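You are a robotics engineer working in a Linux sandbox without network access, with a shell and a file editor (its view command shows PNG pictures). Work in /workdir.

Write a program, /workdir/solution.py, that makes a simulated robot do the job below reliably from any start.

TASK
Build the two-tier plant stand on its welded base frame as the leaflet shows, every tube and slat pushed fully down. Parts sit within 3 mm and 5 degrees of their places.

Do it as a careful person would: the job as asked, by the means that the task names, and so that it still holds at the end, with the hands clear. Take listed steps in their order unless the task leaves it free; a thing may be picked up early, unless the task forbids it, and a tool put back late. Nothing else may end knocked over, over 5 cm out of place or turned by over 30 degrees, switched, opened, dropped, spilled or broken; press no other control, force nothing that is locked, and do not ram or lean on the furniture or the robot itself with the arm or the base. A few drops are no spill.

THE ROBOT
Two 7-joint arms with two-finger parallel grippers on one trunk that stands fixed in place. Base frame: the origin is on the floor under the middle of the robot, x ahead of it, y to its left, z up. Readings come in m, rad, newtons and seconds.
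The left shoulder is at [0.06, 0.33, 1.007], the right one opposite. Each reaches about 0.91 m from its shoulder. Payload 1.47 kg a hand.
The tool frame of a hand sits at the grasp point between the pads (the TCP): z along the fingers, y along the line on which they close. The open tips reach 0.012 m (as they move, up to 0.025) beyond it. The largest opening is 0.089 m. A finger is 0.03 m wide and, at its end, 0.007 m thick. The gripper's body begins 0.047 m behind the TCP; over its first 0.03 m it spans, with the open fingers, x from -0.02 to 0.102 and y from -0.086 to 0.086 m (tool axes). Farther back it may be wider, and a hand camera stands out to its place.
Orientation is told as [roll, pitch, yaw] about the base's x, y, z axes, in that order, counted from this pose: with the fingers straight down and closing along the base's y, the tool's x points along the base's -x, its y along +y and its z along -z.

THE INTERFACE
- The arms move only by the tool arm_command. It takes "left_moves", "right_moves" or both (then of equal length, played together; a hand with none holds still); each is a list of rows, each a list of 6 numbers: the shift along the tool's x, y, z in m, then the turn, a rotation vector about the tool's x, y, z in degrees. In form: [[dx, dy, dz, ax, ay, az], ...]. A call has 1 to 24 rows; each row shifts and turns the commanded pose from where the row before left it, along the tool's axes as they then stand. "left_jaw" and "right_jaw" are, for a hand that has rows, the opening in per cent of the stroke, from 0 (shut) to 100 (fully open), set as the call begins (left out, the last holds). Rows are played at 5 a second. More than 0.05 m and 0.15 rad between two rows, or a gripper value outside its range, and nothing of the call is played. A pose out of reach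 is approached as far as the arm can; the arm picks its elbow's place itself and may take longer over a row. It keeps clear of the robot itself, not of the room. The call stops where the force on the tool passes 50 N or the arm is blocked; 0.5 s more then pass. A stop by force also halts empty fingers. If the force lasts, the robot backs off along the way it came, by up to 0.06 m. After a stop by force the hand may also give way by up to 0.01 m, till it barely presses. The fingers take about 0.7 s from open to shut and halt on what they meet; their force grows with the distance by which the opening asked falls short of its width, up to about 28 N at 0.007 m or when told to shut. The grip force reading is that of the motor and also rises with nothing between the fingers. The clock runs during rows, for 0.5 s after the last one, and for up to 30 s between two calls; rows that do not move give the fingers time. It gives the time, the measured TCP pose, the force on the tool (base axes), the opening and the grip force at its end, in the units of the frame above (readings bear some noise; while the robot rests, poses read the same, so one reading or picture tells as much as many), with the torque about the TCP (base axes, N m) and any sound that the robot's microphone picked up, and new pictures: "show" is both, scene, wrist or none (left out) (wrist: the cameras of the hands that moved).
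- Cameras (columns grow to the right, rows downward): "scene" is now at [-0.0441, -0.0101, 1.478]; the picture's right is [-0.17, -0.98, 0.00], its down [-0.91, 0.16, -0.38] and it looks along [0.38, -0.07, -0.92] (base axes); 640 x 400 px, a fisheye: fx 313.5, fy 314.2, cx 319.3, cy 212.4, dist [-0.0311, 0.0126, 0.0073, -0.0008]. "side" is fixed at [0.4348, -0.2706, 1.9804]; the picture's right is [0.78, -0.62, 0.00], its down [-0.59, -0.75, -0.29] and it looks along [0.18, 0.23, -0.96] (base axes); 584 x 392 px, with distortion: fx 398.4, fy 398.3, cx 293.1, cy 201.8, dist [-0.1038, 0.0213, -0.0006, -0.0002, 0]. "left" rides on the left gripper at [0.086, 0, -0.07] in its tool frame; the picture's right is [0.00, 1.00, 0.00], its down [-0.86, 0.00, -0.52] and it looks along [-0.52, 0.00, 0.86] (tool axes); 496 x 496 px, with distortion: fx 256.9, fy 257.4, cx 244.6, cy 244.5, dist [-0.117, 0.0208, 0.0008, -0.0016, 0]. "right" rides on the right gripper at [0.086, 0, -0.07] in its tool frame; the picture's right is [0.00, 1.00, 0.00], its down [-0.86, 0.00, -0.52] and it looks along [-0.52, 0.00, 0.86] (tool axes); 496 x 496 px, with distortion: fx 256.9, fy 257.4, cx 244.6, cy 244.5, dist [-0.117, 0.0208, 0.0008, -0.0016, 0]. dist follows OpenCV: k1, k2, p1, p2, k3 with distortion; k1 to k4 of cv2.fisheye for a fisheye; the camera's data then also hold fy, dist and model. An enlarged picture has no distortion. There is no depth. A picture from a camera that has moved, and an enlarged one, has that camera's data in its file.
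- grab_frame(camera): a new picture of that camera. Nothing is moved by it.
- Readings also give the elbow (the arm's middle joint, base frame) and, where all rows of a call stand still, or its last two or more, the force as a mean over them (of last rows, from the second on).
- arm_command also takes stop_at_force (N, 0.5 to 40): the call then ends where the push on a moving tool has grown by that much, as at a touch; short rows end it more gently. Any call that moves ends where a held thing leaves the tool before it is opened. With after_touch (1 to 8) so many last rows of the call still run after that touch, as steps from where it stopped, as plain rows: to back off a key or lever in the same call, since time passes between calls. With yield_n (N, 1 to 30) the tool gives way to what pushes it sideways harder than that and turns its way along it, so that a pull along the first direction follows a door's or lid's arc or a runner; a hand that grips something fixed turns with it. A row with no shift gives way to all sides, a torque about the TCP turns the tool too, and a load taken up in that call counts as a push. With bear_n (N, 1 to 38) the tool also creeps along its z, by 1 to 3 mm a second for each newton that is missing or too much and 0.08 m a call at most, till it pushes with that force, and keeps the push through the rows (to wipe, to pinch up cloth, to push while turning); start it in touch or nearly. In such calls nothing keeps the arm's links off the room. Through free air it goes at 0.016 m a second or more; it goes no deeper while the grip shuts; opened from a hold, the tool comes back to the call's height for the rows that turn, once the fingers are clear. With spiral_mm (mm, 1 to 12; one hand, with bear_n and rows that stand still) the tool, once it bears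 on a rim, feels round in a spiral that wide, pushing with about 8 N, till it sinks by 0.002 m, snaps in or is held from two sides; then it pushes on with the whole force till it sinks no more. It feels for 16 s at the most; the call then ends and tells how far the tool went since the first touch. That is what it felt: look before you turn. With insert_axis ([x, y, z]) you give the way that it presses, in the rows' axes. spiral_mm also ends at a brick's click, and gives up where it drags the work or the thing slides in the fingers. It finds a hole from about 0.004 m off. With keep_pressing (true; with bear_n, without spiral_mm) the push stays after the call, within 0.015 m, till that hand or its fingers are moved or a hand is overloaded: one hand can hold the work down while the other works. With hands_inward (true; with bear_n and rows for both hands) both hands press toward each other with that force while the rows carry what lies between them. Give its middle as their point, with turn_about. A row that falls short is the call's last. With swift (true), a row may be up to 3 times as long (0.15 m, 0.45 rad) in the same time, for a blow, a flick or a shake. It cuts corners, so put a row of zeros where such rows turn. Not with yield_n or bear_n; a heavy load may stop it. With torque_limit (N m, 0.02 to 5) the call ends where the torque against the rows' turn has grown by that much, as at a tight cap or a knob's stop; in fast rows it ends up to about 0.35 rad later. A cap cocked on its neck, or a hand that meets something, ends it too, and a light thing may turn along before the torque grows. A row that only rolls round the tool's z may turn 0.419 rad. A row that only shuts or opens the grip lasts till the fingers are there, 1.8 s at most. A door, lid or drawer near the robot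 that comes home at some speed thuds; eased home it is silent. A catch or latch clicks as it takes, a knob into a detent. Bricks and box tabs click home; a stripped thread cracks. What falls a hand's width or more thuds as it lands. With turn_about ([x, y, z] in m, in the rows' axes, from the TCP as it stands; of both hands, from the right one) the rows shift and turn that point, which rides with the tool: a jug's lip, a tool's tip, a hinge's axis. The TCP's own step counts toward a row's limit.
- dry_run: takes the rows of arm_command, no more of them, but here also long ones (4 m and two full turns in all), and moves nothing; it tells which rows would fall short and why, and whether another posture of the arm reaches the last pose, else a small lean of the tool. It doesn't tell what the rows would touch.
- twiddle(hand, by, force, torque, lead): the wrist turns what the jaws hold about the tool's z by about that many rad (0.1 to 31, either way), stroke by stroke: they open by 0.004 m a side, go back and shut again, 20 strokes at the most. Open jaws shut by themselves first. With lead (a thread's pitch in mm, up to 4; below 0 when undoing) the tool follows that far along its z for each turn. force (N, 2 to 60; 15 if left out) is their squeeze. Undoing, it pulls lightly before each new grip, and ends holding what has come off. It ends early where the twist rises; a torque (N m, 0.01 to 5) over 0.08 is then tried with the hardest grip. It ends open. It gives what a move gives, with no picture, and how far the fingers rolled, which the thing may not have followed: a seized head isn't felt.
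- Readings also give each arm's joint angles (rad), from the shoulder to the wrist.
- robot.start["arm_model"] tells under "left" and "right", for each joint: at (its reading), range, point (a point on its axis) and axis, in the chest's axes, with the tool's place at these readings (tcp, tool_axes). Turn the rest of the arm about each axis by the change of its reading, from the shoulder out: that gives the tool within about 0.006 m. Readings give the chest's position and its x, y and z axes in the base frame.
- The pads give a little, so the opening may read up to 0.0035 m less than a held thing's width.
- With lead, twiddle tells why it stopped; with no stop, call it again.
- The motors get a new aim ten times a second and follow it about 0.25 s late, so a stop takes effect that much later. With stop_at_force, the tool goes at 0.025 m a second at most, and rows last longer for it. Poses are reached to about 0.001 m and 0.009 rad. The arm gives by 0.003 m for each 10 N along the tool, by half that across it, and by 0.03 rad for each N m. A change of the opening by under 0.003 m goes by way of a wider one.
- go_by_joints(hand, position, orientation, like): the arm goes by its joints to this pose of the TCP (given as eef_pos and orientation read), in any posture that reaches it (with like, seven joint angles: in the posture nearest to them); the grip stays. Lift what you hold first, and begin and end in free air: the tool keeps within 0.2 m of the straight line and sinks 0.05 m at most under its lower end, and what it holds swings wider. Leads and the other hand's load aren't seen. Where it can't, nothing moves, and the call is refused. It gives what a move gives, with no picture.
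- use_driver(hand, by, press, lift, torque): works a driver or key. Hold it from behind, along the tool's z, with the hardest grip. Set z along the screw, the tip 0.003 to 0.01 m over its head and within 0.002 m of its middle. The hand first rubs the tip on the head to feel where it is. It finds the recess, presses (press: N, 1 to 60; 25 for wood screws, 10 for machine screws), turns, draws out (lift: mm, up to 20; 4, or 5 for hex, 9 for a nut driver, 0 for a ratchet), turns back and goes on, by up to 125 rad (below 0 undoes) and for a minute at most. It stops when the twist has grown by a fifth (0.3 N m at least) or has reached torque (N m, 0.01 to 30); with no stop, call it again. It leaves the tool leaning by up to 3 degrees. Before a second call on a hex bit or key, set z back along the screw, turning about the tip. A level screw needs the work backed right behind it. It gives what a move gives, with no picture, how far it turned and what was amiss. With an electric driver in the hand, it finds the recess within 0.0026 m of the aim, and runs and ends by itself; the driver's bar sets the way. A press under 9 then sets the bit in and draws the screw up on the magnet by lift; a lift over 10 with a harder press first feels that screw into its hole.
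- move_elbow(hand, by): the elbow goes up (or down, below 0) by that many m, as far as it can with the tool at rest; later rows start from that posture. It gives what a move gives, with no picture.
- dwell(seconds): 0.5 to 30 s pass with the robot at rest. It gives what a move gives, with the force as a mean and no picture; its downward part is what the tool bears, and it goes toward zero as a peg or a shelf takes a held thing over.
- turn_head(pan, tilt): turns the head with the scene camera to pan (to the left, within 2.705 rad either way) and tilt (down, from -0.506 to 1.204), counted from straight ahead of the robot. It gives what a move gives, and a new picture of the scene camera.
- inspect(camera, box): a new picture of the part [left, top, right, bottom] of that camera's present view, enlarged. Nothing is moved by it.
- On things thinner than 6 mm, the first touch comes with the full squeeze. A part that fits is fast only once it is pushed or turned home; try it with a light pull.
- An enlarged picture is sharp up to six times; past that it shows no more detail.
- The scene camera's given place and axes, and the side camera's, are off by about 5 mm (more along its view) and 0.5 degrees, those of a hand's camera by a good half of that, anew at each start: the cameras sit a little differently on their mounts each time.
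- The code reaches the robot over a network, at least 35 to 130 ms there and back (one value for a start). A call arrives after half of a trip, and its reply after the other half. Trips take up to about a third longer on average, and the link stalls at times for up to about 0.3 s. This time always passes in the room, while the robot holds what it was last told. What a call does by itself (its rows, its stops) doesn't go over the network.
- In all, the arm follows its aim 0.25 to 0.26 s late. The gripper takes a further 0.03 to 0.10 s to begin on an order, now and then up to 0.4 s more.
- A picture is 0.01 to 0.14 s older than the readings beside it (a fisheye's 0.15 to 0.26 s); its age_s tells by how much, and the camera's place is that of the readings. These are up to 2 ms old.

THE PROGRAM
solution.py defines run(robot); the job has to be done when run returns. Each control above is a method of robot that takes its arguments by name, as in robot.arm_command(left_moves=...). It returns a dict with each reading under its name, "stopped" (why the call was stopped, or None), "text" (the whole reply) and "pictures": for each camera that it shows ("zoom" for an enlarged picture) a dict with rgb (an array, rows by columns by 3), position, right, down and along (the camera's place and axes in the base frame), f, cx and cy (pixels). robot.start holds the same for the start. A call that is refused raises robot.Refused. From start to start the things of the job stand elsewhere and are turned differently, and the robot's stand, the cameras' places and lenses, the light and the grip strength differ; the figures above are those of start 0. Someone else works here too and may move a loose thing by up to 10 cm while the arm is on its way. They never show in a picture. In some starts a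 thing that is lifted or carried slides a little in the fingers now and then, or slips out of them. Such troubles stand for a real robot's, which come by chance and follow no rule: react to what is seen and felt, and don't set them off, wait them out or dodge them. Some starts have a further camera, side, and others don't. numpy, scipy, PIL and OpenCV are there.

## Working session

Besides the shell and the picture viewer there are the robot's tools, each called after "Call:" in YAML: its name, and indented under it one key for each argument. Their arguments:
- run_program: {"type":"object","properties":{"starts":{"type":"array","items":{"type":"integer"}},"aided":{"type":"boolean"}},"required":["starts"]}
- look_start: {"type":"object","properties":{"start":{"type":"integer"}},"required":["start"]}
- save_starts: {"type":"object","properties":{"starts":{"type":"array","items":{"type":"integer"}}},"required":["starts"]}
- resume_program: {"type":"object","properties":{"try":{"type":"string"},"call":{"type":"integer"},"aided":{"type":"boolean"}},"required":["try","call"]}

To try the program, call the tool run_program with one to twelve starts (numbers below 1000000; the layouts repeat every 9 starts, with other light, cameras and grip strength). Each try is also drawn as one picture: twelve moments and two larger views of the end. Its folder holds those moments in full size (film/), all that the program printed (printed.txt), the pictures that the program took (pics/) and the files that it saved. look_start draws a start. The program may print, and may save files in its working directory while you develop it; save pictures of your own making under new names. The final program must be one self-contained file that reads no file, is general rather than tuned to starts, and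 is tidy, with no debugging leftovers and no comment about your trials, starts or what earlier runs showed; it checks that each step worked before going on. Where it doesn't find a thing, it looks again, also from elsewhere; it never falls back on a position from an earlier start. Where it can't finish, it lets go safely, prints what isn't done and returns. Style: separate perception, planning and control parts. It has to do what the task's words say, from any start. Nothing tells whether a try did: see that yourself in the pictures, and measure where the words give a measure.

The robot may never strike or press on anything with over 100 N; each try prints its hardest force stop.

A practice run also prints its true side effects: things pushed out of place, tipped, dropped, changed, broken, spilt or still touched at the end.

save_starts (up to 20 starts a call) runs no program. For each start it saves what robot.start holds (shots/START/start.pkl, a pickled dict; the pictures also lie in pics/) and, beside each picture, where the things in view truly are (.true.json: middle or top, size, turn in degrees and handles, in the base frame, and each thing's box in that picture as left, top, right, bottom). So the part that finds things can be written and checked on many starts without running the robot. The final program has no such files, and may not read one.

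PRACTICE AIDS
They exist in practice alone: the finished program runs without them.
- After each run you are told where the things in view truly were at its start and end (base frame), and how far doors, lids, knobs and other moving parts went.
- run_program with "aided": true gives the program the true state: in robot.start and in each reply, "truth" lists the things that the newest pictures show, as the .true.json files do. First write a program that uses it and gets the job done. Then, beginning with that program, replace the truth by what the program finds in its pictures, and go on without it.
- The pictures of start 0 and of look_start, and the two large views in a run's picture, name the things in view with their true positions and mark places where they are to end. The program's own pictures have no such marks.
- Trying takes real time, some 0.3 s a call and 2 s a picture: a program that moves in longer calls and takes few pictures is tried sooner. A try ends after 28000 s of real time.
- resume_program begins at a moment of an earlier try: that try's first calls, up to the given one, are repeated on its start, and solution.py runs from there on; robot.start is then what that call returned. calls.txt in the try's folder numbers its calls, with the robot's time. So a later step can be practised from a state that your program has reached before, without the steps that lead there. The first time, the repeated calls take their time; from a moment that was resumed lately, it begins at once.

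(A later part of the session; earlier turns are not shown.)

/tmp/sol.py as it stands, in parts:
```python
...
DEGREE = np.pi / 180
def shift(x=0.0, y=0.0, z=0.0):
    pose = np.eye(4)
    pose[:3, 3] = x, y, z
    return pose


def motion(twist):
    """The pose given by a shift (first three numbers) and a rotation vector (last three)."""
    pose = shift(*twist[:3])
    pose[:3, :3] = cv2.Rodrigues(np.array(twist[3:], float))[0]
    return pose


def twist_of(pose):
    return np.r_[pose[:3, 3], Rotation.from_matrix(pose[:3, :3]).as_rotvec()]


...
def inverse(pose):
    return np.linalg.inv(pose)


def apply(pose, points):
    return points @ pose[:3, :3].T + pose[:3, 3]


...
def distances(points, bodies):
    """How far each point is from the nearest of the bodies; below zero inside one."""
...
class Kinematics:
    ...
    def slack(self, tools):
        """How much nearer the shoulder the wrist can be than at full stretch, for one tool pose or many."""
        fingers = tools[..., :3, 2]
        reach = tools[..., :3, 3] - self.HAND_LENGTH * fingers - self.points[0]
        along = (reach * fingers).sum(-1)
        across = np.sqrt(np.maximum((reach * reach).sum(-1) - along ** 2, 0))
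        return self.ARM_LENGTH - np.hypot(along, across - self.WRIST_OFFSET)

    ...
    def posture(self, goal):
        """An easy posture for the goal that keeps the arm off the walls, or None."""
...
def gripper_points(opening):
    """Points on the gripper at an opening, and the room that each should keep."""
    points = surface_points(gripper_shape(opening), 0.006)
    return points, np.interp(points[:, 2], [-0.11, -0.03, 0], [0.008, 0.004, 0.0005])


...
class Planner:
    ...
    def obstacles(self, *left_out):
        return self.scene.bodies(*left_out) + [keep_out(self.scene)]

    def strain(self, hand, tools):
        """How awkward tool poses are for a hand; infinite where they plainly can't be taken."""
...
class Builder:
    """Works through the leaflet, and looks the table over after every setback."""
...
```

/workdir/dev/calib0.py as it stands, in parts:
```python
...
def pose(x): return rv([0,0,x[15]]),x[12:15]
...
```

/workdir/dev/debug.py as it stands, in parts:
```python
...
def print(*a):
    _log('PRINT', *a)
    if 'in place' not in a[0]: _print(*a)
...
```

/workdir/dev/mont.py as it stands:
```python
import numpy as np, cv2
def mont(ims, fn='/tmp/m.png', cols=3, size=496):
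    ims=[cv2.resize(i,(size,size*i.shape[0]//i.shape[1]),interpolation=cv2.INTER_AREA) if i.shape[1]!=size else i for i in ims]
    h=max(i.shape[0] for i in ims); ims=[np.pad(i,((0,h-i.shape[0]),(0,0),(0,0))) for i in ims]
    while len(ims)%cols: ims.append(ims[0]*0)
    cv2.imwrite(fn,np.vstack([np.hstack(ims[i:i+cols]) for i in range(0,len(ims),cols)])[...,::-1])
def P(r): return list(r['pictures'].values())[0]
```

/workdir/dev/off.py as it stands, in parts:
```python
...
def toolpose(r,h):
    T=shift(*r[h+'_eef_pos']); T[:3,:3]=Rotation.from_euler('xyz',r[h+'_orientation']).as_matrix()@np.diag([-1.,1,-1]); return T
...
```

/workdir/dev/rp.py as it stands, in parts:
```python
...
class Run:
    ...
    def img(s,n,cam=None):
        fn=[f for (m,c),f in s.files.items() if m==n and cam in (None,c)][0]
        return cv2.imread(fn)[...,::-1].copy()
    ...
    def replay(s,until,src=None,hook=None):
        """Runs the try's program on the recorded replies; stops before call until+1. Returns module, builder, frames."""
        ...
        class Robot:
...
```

```bash
cd /workdir && cat > dev/events.py <<'EOF'
import sys; sys.path.insert(0,'/workdir/dev')
from rp import *
from scipy.spatial.transform import Rotation
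def tool(r,h):
    T=np.eye(4); T[:3,3]=r[h+'_eef_pos']; T[:3,:3]=Rotation.from_euler('xyz',r[h+'_orientation']).as_matrix()@np.diag([-1.,1,-1]); return T
def events(name,verbose=False):
    R=Run(name); prev=None; held={}
    print('==',name)
    for n,(nm,kw,r) in enumerate(R.rec):
        if not isinstance(r,dict) or not r.get('truth'): continue
        T=[t for t in r['truth'] if 'centre' in t and 'door' not in t['name']]
        mine=[]
        for h in('left','right'):
            w=r[h+'_grip_width']; ok=0.012<w<0.033 and r[h+'_finger_force']>10
            P=tool(r,h)
            if ok:
                t=min(T,key=lambda t:np.linalg.norm(np.array(t['centre'])-P[:3,3]-[0,0,-.02])); mine.append(t)
                loc=P[:3,:3].T@(np.array(t['centre'])-P[:3,3])*1000
                if h not in held: held[h]=(n,loc,t.get('tilt'),t['name'],P[2,3])
                d=loc-held[h][1]
                if np.abs(d).max()>2.5 or abs(t.get('tilt',0)-held[h][2])>=2:
                    print(' %4d'%n,'held',h,t['name'],'since',held[h][0],'moved',np.round(d,1),'tilt',held[h][2],'->',t.get('tilt'),'rows',len(kw.get(h+'_moves',[])),nm[:3],'F',np.round(np.linalg.norm(r[h+'_force'])),'z%.0f'%(P[2,3]*1000),(r['stopped'] or '')[30:60])
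                    held[h]=(n,loc,t.get('tilt'),t['name'],P[2,3])
            elif h in held:
                if w<0.012: print(' %4d'%n,'LOST',h,held[h][3],'since',held[h][0],nm,len(kw.get(h+'_moves',[])),(r['stopped'] or '')[:70])
                del held[h]; prev=None
        names=[t['name'] for t in T]
        if prev is not None and [t['name'] for t in prev]==names and not r['pictures']:
            for a,b in zip(prev,T):
                d=np.array(b['centre'])-a['centre']
                if b not in mine and (np.abs(d).max()>.0035 or abs((a['yaw']-b['yaw']+90)%180-90)>3) and not(mine and 'frame' in mine[0]['name']):
                    dist=min(np.linalg.norm(tool(r,h)[:3,3]-a['centre']) for h in('left','right'))
                    print(' %4d'%n,'MOVED',b['name'],a['centre'],a['yaw'],a.get('tilt'),'->',b['centre'],b['yaw'],b.get('tilt'),'hand %.0f mm'%(dist*1000))
        prev=T
for name in sys.argv[1:]: 
    for d in sorted(glob.glob('/workdir/runs/'+name)): events(os.path.basename(d))
EOF
python dev/events.py '007_*' | cut -c1-200 | head -90
```

```text
== 007_start0
   91 LOST left wooden slat since 90 arm_command 8 stopped in row 8 (left hand): the held thing left the tool; the comman
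  159 held left wooden slat since 155 moved [-1.7  0.   3. ] tilt 0 -> 0 rows 15 arm F 1.0 z855 
  295 held right upright tube since 291 moved [-0.9  0.3  0. ] tilt 0 -> 3 rows 15 arm F 1.0 z908 
  298 held right upright tube since 295 moved [ 0.7 -0.6  0.1] tilt 3 -> 1 rows 5 arm F 2.0 z901 
  543 MOVED upright tube [0.736, 0.101, 0.824] -90.0 0 -> [0.757, 0.102, 0.824] -88.0 0 hand 213 mm
  543 MOVED upright tube [0.576, 0.1, 0.824] 0.0 0 -> [0.597, 0.096, 0.824] 2.0 0 hand 122 mm
  543 MOVED upright tube [0.737, -0.099, 0.824] -90.0 0 -> [0.764, -0.098, 0.824] -88.0 0 hand 207 mm
  543 MOVED upright tube [0.577, -0.099, 0.824] -90.0 0 -> [0.604, -0.103, 0.824] -88.0 0 hand 112 mm
  543 MOVED top rail [0.657, 0.101, 0.888] -90.0 0 -> [0.678, 0.099, 0.888] -88.0 0 hand 189 mm
  543 MOVED top rail [0.657, -0.099, 0.888] -90.0 0 -> [0.684, -0.101, 0.888] -88.0 0 hand 182 mm
  543 MOVED wooden slat [0.703, 0.001, 0.771] -90.0 0 -> [0.727, 0.001, 0.771] -88.0 0 hand 141 mm
  543 MOVED wooden slat [0.657, 0.001, 0.771] -90.0 0 -> [0.681, 0.0, 0.771] -88.0 0 hand 95 mm
  543 MOVED wooden slat [0.611, 0.0, 0.771] -90.0 0 -> [0.635, -0.003, 0.771] -88.0 0 hand 50 mm
  543 MOVED wooden slat [0.68, 0.001, 0.911] -90.0 0 -> [0.704, 0.0, 0.911] -88.0 0 hand 188 mm
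  543 MOVED wooden slat [0.587, 0.001, 0.911] -90.0 0 -> [0.612, -0.002, 0.911] -88.0 0 hand 149 mm
  543 MOVED wooden slat [0.725, 0.001, 0.911] 90.0 0 -> [0.749, 0.002, 0.911] 92.0 0 hand 219 mm
  543 MOVED wooden slat [0.634, 0.0, 0.911] 90.0 0 -> [0.658, -0.002, 0.911] 92.0 0 hand 164 mm
  543 MOVED welded base frame [0.657, 0.001, 0.764] -90.0 0 -> [0.681, -0.001, 0.764] -88.0 0 hand 95 mm
== 007_start2
   87 MOVED wooden slat [0.753, 0.245, 0.747] -1.0 0 -> [0.654, 0.251, 0.747] 0.0 0 hand 58 mm
   93 held left wooden slat since 92 moved [-16.8   0.2  30.3] tilt 0 -> 0 rows 8 arm F 0.0 z806 
   93 MOVED wooden slat [0.654, 0.249, 0.748] -2.0 0 -> [0.653, 0.249, 0.782] -2.0 0 hand 111 mm
   95 held left wooden slat since 93 moved [-36.1  67.7 -61.2] tilt 0 -> 0 rows 2 arm F 0.0 z856 
   96 held left welded base frame since 95 moved [ 55.4  -0.7 106.8] tilt 0 -> 0 rows 14 arm F 1.0 z853 
   97 held left welded base frame since 96 moved [  9.    1.7 -15.1] tilt 0 -> 0 rows 1 arm F 1.0 z835 
   98 held left welded base frame since 97 moved [  9.   -1.6 -12.9] tilt 0 -> 0 rows 4 arm F 1.0 z820 
  100 held left welded base frame since 98 moved [-11.1  -0.6  16.1] tilt 0 -> 0 rows 1 arm F 2.0 z839 
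  101 held left wooden slat since 100 moved [-62.7   1.5 -95.3] tilt 0 -> 0 rows 15 arm F 0.0 z840 
  102 held left wooden slat since 101 moved [107.  -73.8  90.6] tilt 0 -> 0 rows 2 arm F 0.0 z796 
  102 MOVED wooden slat [0.58, 0.239, 0.817] 0.0 0 -> [0.579, 0.242, 0.773] 0.0 0 hand 97 mm
  103 held left wooden slat since 102 moved [ 12.9  -2.2 -21.7] tilt 0 -> 0 rows 7 arm F 0.0 z771 
  103 MOVED wooden slat [0.579, 0.242, 0.773] 0.0 0 -> [0.579, 0.24, 0.748] 0.0 0 hand 95 mm
  205 held right upright tube since 201 moved [-0.4  0.6  1.2] tilt 0 -> 2 rows 0 go_ F 2.0 z969 
  233 held right upright tube since 229 moved [-0.2 -0.   0.5] tilt 1 -> 4 rows 0 go_ F 2.0 z983 
  238 held right upright tube since 233 moved [-0.7 -0.2 -0.3] tilt 4 -> 1 rows 0 go_ F 2.0 z1027 
  517 MOVED upright tube [0.738, 0.101, 0.824] -90.0 0 -> [0.742, 0.101, 0.824] -90.0 0 hand 221 mm
  517 MOVED upright tube [0.738, -0.099, 0.824] -180.0 0 -> [0.742, -0.1, 0.824] -180.0 0 hand 221 mm
  517 MOVED upright tube [0.578, -0.099, 0.824] -90.0 0 -> [0.582, -0.1, 0.824] -90.0 0 hand 119 mm
  517 MOVED upright tube [0.577, 0.101, 0.824] -90.0 0 -> [0.581, 0.1, 0.824] -90.0 0 hand 118 mm
  517 MOVED top rail [0.658, 0.101, 0.888] -90.0 0 -> [0.662, 0.1, 0.888] -90.0 0 hand 191 mm
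  517 MOVED top rail [0.658, -0.099, 0.888] -90.0 0 -> [0.662, -0.1, 0.888] -90.0 0 hand 191 mm
  517 MOVED wooden slat [0.704, 0.002, 0.771] -90.0 0 -> [0.708, 0.001, 0.771] -90.0 0 hand 155 mm
  517 MOVED wooden slat [0.611, 0.001, 0.771] -90.0 0 -> [0.615, 0.001, 0.771] -90.0 0 hand 62 mm
  517 MOVED wooden slat [0.68, 0.001, 0.912] -90.0 0 -> [0.684, 0.0, 0.911] -90.0 0 hand 196 mm
  517 MOVED wooden slat [0.589, 0.001, 0.912] -90.0 0 -> [0.593, 0.0, 0.911] -90.0 0 hand 151 mm
  517 MOVED wooden slat [0.635, 0.002, 0.912] 90.0 0 -> [0.639, 0.001, 0.911] 90.0 0 hand 169 mm
  517 MOVED wooden slat [0.726, 0.001, 0.912] 90.0 0 -> [0.73, 0.001, 0.911] 90.0 0 hand 229 mm
  517 MOVED welded base frame [0.658, 0.001, 0.764] -90.0 0 -> [0.662, 0.0, 0.764] -90.0 0 hand 109 mm
== 007_start5
  149 held right upright tube since 141 moved [-0.4 -0.5 -0.5] tilt 1 -> 13 rows 7 arm F 2.0 z955 
  156 MOVED upright tube [0.786, 0.099, 0.8] -90.0 18 -> [0.834, 0.099, 0.75] -90.0 90 hand 143 mm
  212 held right upright tube since 204 moved [-0.1  0.2  0.3] tilt 0 -> 14 rows 6 arm F 1.0 z942 
  266 held right upright tube since 262 moved [ 0.3  0.3 -0.1] tilt 18 -> 14 rows 15 arm F 1.0 z960 
  270 held right upright tube since 266 moved [-0.  -0.6  0.3] tilt 14 -> 0 rows 4 arm F 2.0 z935 
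  325 held right upright tube since 321 moved [-0.1 -0.3 -0.9] tilt 72 -> 0 rows 0 go_ F 1.0 z956 
  378 held left upright tube since 373 moved [-0.1 -0.6  0.3] tilt 90 -> 129 rows 20 arm F 1.0 z940 
  380 held left upright tube since 378 moved [ 0.3  0.  -0.2] tilt 129 -> 126 rows 24 arm F 1.0 z850  the force on the tool changed
  428 MOVED upright tube [0.69, 0.13, 0.779] -141.0 116 -> [0.679, 0.139, 0.775] -138.0 112 hand 132 mm
  433 MOVED upright tube [0.679, 0.14, 0.774] -137.0 111 -> [0.677, 0.14, 0.75] -107.0 90 hand 109 mm
  490 held left upright tube since 486 moved [-0.3 -0.   0.2] tilt 90 -> 14 rows 24 arm F 2.0 z958 
  491 held left upright tube since 490 moved [ 0.2  0.3 -0.6] tilt 14 -> 1 rows 3 arm F 2.0 z959 
  520 held left upright tube since 515 moved [ 0.2  0.  -0.5] tilt 90 -> 63 rows 21 arm F 2.0 z1016 
  568 held left upright tube since 564 moved [-0.2 -0.4  0.3] tilt 90 -> 0 rows 0 go_ F 1.0 z958 
```

```bash
cd /workdir && cat > /tmp/b.py <<'EOF'
import sys; sys.path.insert(0,'/workdir/dev')
from rp import *
import sol; from sol import motion,twist_of,inverse,DEGREE
from off import toolpose
R=Run('007_start2'); h='left'
C=None
for n in range(56,100):
    nm,kw,r=R.rec[n]
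    M=toolpose(r,h)
    if nm=='arm_command' and h+'_moves' in kw and C is not None:
        C0=C
        for row in kw[h+'_moves']: C=C@motion(np.array(row)*[1,1,1,DEGREE,DEGREE,DEGREE])
        d=twist_of(inverse(C0)@C); e=twist_of(inverse(C)@M)
        dq=np.array(r[h+'_joint angles'])-q
        print(n,'cmd',np.r_[d[:3]*1000,d[3:]*1000].round(1),'err',np.r_[e[:3]*1000,e[3:]*1000].round(1),'dq',(dq*1000).round(),bool(r['stopped']))
    q=np.array(r[h+'_joint angles'])
    if C is None or r['stopped'] or nm!='arm_command': C=M
EOF
python /tmp/b.py
```

```text
57 cmd [ 10.    0.1 -17.3   0.    0.    0. ] err [-1.2  0.6  0.5  1.  -2.  -0. ] dq [-12. -37.  14.  -9.  11.  40.  10.] False
59 cmd [-26.8  -0.2  46.7   2.5   1.1   1.9] err [ 2.4 -0.9 -0.3 -2.   0.9 -1.1] dq [  -6.   97.    5.    4.    2. -105.   -4.] False
60 cmd [ 0. -0.  0.  0. -0. -0.] err [ 2.2 -1.1  0.5 -2.5 -1.1 -0.2] dq [ 0.  2.  0. -2.  0.  2.  0.] False
61 cmd [ 0. -0.  0.  0. -0. -0.] err [ 2.1 -1.1  0.4 -2.5 -1.1 -0.2] dq [0. 0. 0. 0. 0. 0. 0.] False
62 cmd [-14.3   1.1  21.5   2.3   0.3   0.6] err [ 0.4 -0.6  0.8  4.2 -2.4  2.7] dq [ 14.  46. -12.  10.  -7. -54.  11.] False
63 cmd [ 1.6 -0.4 -0.4 -6.7  1.3 -2.9] err [ 0.5 -1.   0.6  3.4 -2.7  1.3] dq [-15.   0.  15.  -3.   7.   2. -11.] False
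64 cmd [-17.6   0.4  30.5   0.8   0.3   1.4] err [-0.5 -0.8  1.   2.6 -3.  -0.1] dq [  0.  76.   0. -14.   0. -61.   4.] False
65 cmd [ 0.  0.  0. -0. -0.  0.] err [-0.4 -0.8  0.7  2.6 -3.  -0.1] dq [ 0. -1.  2.  0.  0. -2. -2.] False
66 cmd [ 17.5  -0.1 -30.3  -0.   -0.    0. ] err [ 0.7  0.2 -0.   2.6 -3.  -0.1] dq [  5. -75.  -5.  14.  -4.  64.   3.] False
67 cmd [ 0.  0.  0. -0. -0.  0.] err [ 0.5  0.2  0.3  2.6 -3.  -0.1] dq [0. 0. 0. 0. 0. 0. 0.] False
68 cmd [ 23.7  -0.2 -41.1  -0.   -0.    0. ] err [-0.2 -0.9  1.6  1.6 -4.  -0.1] dq [ -2. -90.  -2.   0.  -1.  89.   0.] False
69 cmd [ -11.   173.3   -8.5 -685.4    8.2 1171.8] err [-0.3  0.1  1.4  2.4 -1.3 -0.9] dq [ -311.   334.   700.  -480.   -70.   610. -1242.] False
70 cmd [-11.3  -1.   17.   -5.   -0.9  -1.8] err [ 0.4  0.6  1.6  0.4 -2.4 -4.3] dq [  7.  33.  -9.  -4.  -4. -21.  -9.] False
71 cmd [-8.4 -0.6 12.6  1.9  1.1  3.4] err [-0.8  0.1  1.5  6.5 -2.5 -2.5] dq [ -1.  19.  -5.  13.  -5. -35. -16.] False
72 cmd [ 0.  0.  0. -0. -0.  0.] err [-0.4  0.2  1.5  5.5 -2.5 -2.5] dq [0. 0. 0. 0. 0. 0. 0.] False
73 cmd [-2.4  1.   7.9 -4.1  1.9 -3.9] err [-0.1 -0.8 -0.1  1.7 -4.3 -3.8] dq [  8.  18.  -5. -18.   0.   7.   2.] False
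74 cmd [-0.3  1.   1.5  3.8  1.9  1.3] err [ 0.7 -1.1  0.2  1.8  0.8  0.1] dq [ -5.  -2.   5.  16.   2. -18.  -7.] False
75 cmd [-0.8  0.3 -0.3 -0.1 -5.1 -3.9] err [-0.4 -0.7  0.2  3.  -1.   2.2] dq [-2. -5. -4.  7. -2. -1.  4.] False
76 cmd [ 1.2 -0.3 -0.  -1.2  1.9 -2.1] err [ 0.4 -1.7  0.1  0.1 -1.9  2.6] dq [  7.   8.   0. -21.   0.  15.   1.] False
77 cmd [-13.    0.9  20.8   2.8   0.9  -0.4] err [ 4.7 -1.7 -6.6  2.8 -2.7  2.2] dq [  2.  20.  -6.  16.  -3. -36.  -8.] True
78 cmd [-0. -0.  0. -0.  0.  0.] err [-0.1  1.2  0.  -1.  -0.   1.7] dq [-3. -4.  1.  8.  0. -4. -2.] False
79 cmd [ 10.1  -0.  -17.2  -0.    0.    0. ] err [-0.2  0.7 -0.  -1.  -0.   1.7] dq [ -4. -30.   7.  -5.   5.  30.  12.] False
80 cmd [ 25.4  -0.1 -43.1  -0.    0.    0. ] err [-1.4  0.4 -1.9 -0.5 -1.   0.9] dq [ -9. -73.  16. -21.  16.  87.  26.] False
81 cmd [ 0. -0.  0. -0.  0.  0.] err [-1.2  0.2 -1.7 -1.  -0.   1.7] dq [ 0.  0.  0. -2.  0.  0.  0.] False
82 cmd [ 10.1  -0.  -17.2  -0.    0.    0. ] err [-1.5  1.6 -1.1 -0.5 -1.   0.9] dq [ -1. -28.   5.  -7.   5.  31.  13.] False
84 cmd [-27.    0.8  47.5   1.2   1.7   3.7] err [ 0.7  0.7 -1.1 -0.2 -1.7 -1.9] dq [   4.   99.   -3.   12.   -2. -110.   11.] False
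85 cmd [ 0.  0. -0. -0. -0. -0.] err [ 0.2  0.9 -0.2 -0.7 -1.7 -1.1] dq [ 0.  0.  2.  2.  0. -2.  0.] False
86 cmd [ 0.  0. -0. -0. -0. -0.] err [ 0.3  0.9 -0.3 -0.7 -1.7 -1.1] dq [0. 0. 0. 0. 0. 0. 0.] False
87 cmd [-12.5  -0.8  22.2   1.5   1.4  -0.5] err [-0.2  0.7  0.3  5.8  3.9  2.8] dq [ 10.  54. -16.   4.  -5. -63.  10.] False
88 cmd [ 0.5  0.2 -0.6 -6.5 -5.7 -3.9] err [-0.8  1.4  0.2  4.2 -1.4  3.2] dq [-14.  -1.  16.  -7.   5.  16.  -7.] False
89 cmd [ 0.6 -0.6  0.1  1.5  5.4 -0.5] err [-0.2  0.5  0.5  3.2  4.2  2.8] dq [ -1.   0.   0.   3.   0. -12.  -1.] False
90 cmd [-0.7  0.8 -0.2  1.  -5.6  0.4] err [0.9 1.1 0.3 1.2 0.8 2.4] dq [ 1.  1.  1. -9.  2. 16.  0.] False
91 cmd [-18.4  -0.6  30.6   2.    3.4   0.4] err [ 0.   0.7  0.  -0.9 -2.6  2. ] dq [ -1.  74.   0.  -5.   2. -69.   3.] False
92 cmd [ 0.  0.  0. -0. -0.  0.] err [ 0.2  0.6 -0.1 -0.9 -2.6  2. ] dq [-2.  0.  0.  0.  0.  0.  0.] False
93 cmd [ 17.3  -0.1 -30.4  -0.   -0.    0. ] err [-0.2  0.5  0.  -0.9 -2.6  2. ] dq [  2. -79.   0.  16.  -2.  60.  -5.] False
94 cmd [ 0.  0.  0. -0. -0.  0.] err [ 0.   0.5  0.   0.1 -0.6  2. ] dq [0. 2. 0. 0. 0. 0. 2.] False
95 cmd [ 24.3  -0.2 -42.5  -0.   -0.    0. ] err [ 1.5  1.4 -0.3 -0.9 -0.6  3.7] dq [  1. -96.  -1.  -7.  -3. 101.  -7.] False
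96 cmd [ -73.9  240.3  -42.1 -767.2    2.8 1334.1] err [0.3 0.9 1.5 1.2 2.7 0.3] dq [ -392.   258.   855.  -258.   -49.   489. -1339.] False
97 cmd [-8.9 -1.2 15.8 -3.5 -3.8  2.6] err [0.6 0.3 1.  0.7 1.5 4.6] dq [ 14.  35. -14. -13. -12. -16. -14.] False
98 cmd [-7.7  0.6 13.5  0.5  1.2 -4.3] err [-0.6  1.2  0.5 -0.7 -1.7  7.2] dq [  3.  19. -10.  14.  -6. -30.  -7.] False
99 cmd [ 0.  0.  0. -0. -0.  0.] err [-0.2  1.2  0.3  0.3 -1.7  8.9] dq [0. 0. 0. 0. 0. 0. 0.] False
```

```bash
cd /workdir && cat > /tmp/b.py <<'EOF'
import sys; sys.path.insert(0,'/workdir/dev')
from rp import *
ims=[]
for name,ns in (('007_start0',[185,190,238,242,252,293,297,307]),('007_start2',[203,208,231,236,287,292,302,319]),('007_start5',[143,148,264,269,323,328,423,427])):
    R=Run(name)
    for n in ns:
        im=R.img(n)[240:390,170:320]
        im=(255*(im/255.)**0.6).astype(np.uint8)
        im=cv2.resize(im,(240,240),interpolation=cv2.INTER_CUBIC); cv2.putText(im,str(n),(3,14),0,.5,(255,255,0)); ims.append(im)
mont(ims,cols=8,size=240)
EOF
python /tmp/b.py
```

```text
(no output)
```

View /tmp/m.png

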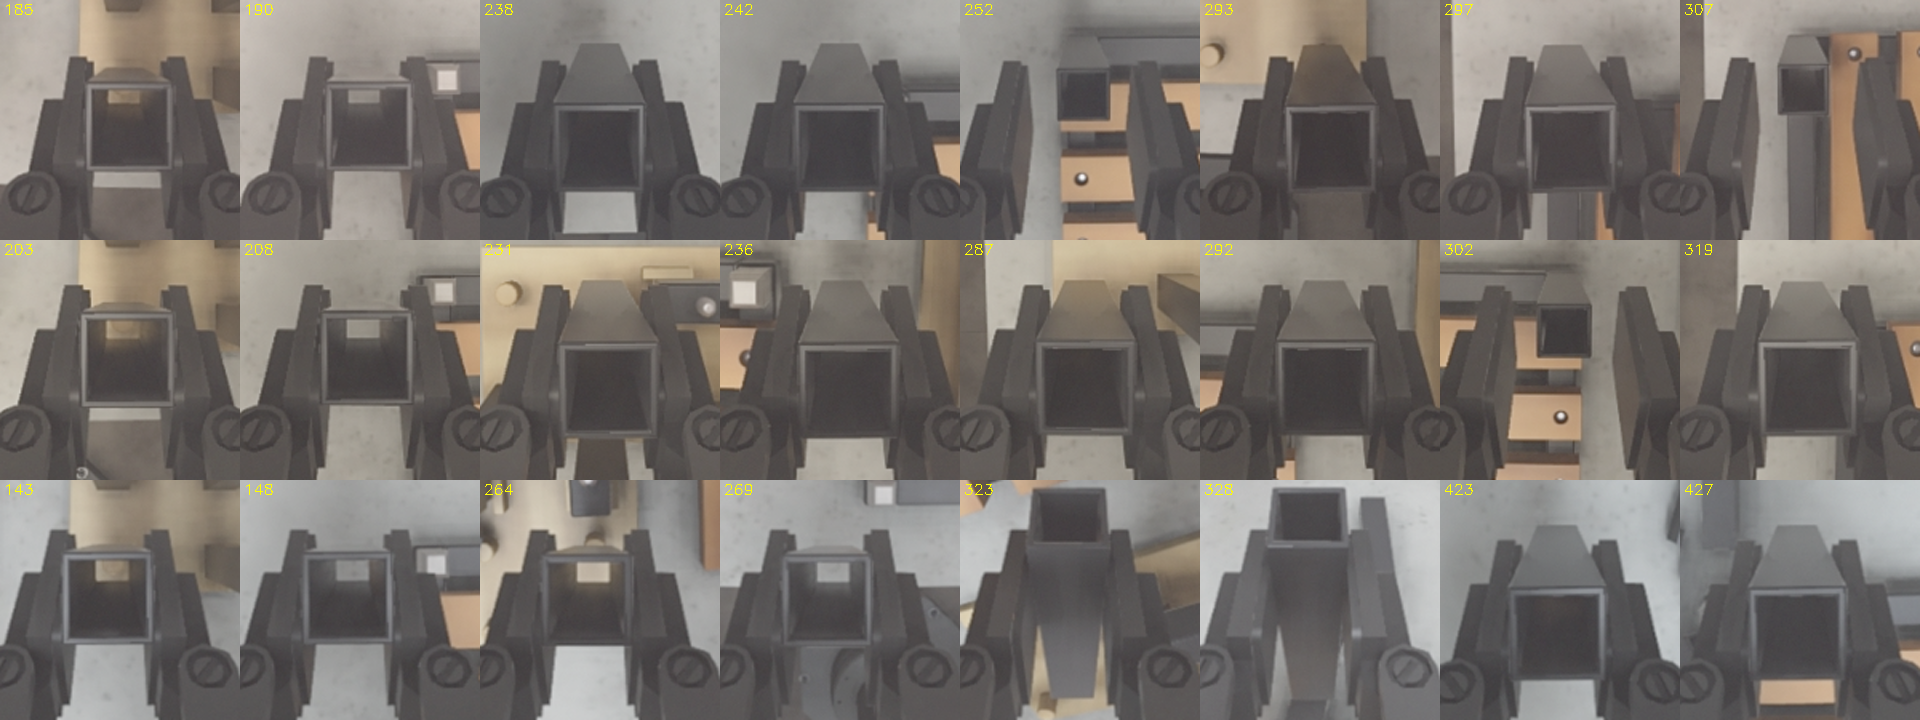

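```bash
cd /workdir && grep -v 'placed? lower\|ident upright True' runs/007_start5/log.txt | awk '$1>=560 || /^                 up/' | cut -c1-200 | tail -n +22 | head -50; cat > /tmp/b.py <<'EOF'
import sys; sys.path.insert(0,'/workdir/dev')
from rp import *
R=Run('007_start0'); keep={}
def hook(m,Robot):
    old=m.Builder.choose_target
    def ct(b,arm,load,targets):
        targets=list(targets); r=old(b,arm,load,targets)
        if not r[0]:
            g=m.inverse(load.pose); print(Robot.n,len(targets),'strain',[float(b.planner.strain(arm.hand,t.pose@g)) for t in targets[:14]])
            t=targets[0]; tool=t.pose@g; print('slack',b.planner.arms[arm.hand].slack(tool),b.planner.arms[arm.hand].slack(m.shift(z=.06)@tool))
            for op in (.03,.036):
                pts,mg=m.gripper_points(op); d=m.distances(m.apply(tool,pts),b.planner.obstacles())-mg; print(op,d.min(),pts[d.argmin()])
            print(b.planner.arms[arm.hand].posture(tool))
        return r
    m.Builder.choose_target=ct
R.replay(429,hook=hook)
EOF
time python /tmp/b.py
```

```text
                 upright [834.1  99.3 750.4] x[10. -0.  0.] z[-0.  0. 10.]
                 top rail [ 791.6 -202.5  782.2] x[10.  0.  0.] z[-0. -0. 10.]
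                 top rail [ 792.7 -266.7  782.3] x[10.  0.  0.] z[-0. -0. 10.]
                 slat [ 775.1 -343.7  746.9] x[10.  1.  0.] z[-0. -0. 10.]
                 slat [ 660.4 -429.2  747.5] x[-10.   3.   0.] z[ 0. -0. 10.]
                 slat [752.3 382.  747. ] x[10.  0.  0.] z[-0.  0. 10.]
                 slat [741.  486.1 747.5] x[-9.  4. -0.] z[-0.  0. 10.]
                 upright [833.9 101.  750.4] x[10. -0.  0.] z[-0.  0. 10.]
                 upright [ 698.  -151.4  776.9] x[4. 9. 3.] z[-1. -3. 10.]
                 upright [ 694.2 -271.4  807.6] x[ -3.   0. -10.] z[-10.  -0.   3.]
                 top rail [ 791.7 -202.6  782.1] x[10.  0.  0.] z[-0. -0. 10.]
                 top rail [ 792.9 -266.8  782.3] x[10.  0.  0.] z[-0. -0. 10.]
                 slat [ 775.1 -343.8  747.1] x[10.  1.  0.] z[-0. -0. 10.]
                 slat [ 660.5 -429.2  747.9] x[-10.   3.  -0.] z[-0. -0. 10.]
                 slat [752.3 381.9 747.5] x[10.  0.  0.] z[-0.  0. 10.]
                 slat [741.  485.8 748. ] x[-9.  4. -0.] z[-0.  0. 10.]
                 upright [834.  101.  750.2] x[10.  0.  0.] z[-0.  0. 10.]
                 upright [ 698.  -151.4  776.8] x[4. 9. 3.] z[-1. -3. 10.]
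                 top rail [ 791.7 -202.5  781.9] x[10.  0.  0.] z[-0. -0. 10.]
                 top rail [ 793.  -266.6  781.8] x[10.  0.  0.] z[-0. -0. 10.]
                 slat [ 774.9 -343.5  747.4] x[10.  1.  0.] z[-0. -0. 10.]
                 slat [ 660.5 -429.   747.8] x[-10.   3.  -0.] z[-0. -0. 10.]
                 slat [752.  381.4 747.9] x[10.  0.  0.] z[-0.  0. 10.]
                 slat [741.1 486.2 747.5] x[-9.  4. -0.] z[-0.  0. 10.]
                 upright [833.9 101.2 750.3] x[10. -0.  0.] z[-0.  0. 10.]
                 upright [728.5 152.7 750.2] x[-10.   3.   0.] z[ 0.  0. 10.]
                 upright [676.5 242.  799.3] x[  0.   0. -10.] z[10. -0.  0.]
                 upright [650.2  83.8 789. ] x[-10.   1.   0.] z[ 0.  1. 10.]
                 top rail [ 791.5 -202.6  782.2] x[10.  0.  0.] z[-0. -0. 10.]
                 top rail [ 792.8 -266.7  782.3] x[10.  0.  0.] z[-0. -0. 10.]
                 slat [ 774.9 -343.7  747.5] x[10.  1.  0.] z[-0. -0. 10.]
                 slat [ 660.5 -428.9  748.3] x[-10.   3.  -0.] z[-0. -0. 10.]
                 slat [752.4 381.9 747.3] x[10.  0.  0.] z[-0.  0. 10.]
                 slat [741.2 486.3 747.2] x[-9.  4. -0.] z[-0.  0. 10.]
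                 upright [834.  101.1 750.2] x[10. -0.  0.] z[-0.  0. 10.]
                 upright [728.8 152.7 750.2] x[-10.   3.   0.] z[ 0.  0. 10.]
                 upright [676.6 241.6 799.1] x[  0.  -0. -10.] z[10. -0.  0.]
                 top rail [ 791.8 -202.5  782.1] x[10.  0.  0.] z[-0. -0. 10.]
                 top rail [ 793.  -266.6  781.9] x[10.  0.  0.] z[-0. -0. 10.]
                 slat [ 775.  -343.6  747.5] x[10.  1.  0.] z[-0. -0. 10.]
                 slat [ 660.5 -428.7  748.5] x[-10.   3.   0.] z[ 0. -0. 10.]
                 slat [752.4 381.2 748.2] x[10.  0. -0.] z[ 0.  0. 10.]
                 slat [741.2 486.1 747.5] x[-9.  4. -0.] z[-0.  0. 10.]
                 upright [834.  101.1 750.5] x[10. -0.  0.] z[-0.  0. 10.]
                 upright [729.3 154.3 750.1] x[-10.   3.   0.] z[ 0.  0. 10.]
                 upright [677.6 140.2 750.3] x[-10.   3.   0.] z[ 0.  0. 10.]
                 top rail [ 791.5 -202.6  782.2] x[10.  0.  0.] z[-0. -0. 10.]
                 top rail [ 792.7 -266.7  782.2] x[10.  0.  0.] z[-0. -0. 10.]
                 slat [ 774.8 -343.6  747.1] x[10.  1.  0.] z[-0. -0. 10.]
                 slat [ 660.3 -429.1  747.9] x[-10.   3.   0.] z[-0. -0. 10.]
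429 1 strain [0.001401499119573384]
slack 0.06174438149613526 0.046605819383946145
0.03 0.0012549303654946155 [-0.01 -0.03  0.01]
0.036 -0.0017449976223260842 [-0.01 -0.03  0.01]
[ 0.04  0.74  0.45  1.28  0.26  0.99 -1.34]
429 288 strain [0.0, inf, inf, inf, 0.7474158002455594, inf, inf, inf, 0.15062576637100245, inf, inf, inf, 0.0, inf]
slack 0.21707745998678057 0.22239004181865685
0.03 -0.001534450082770793 [-0.01  0.02  0.03]
0.036 -0.0015403727145238233 [-0.01  0.02  0.03]
[ 0.35  0.62 -0.19  2.09  0.03 -0.11  0.18]
real	0m55.257s
user	1m12.332s
sys	0m3.336s
```

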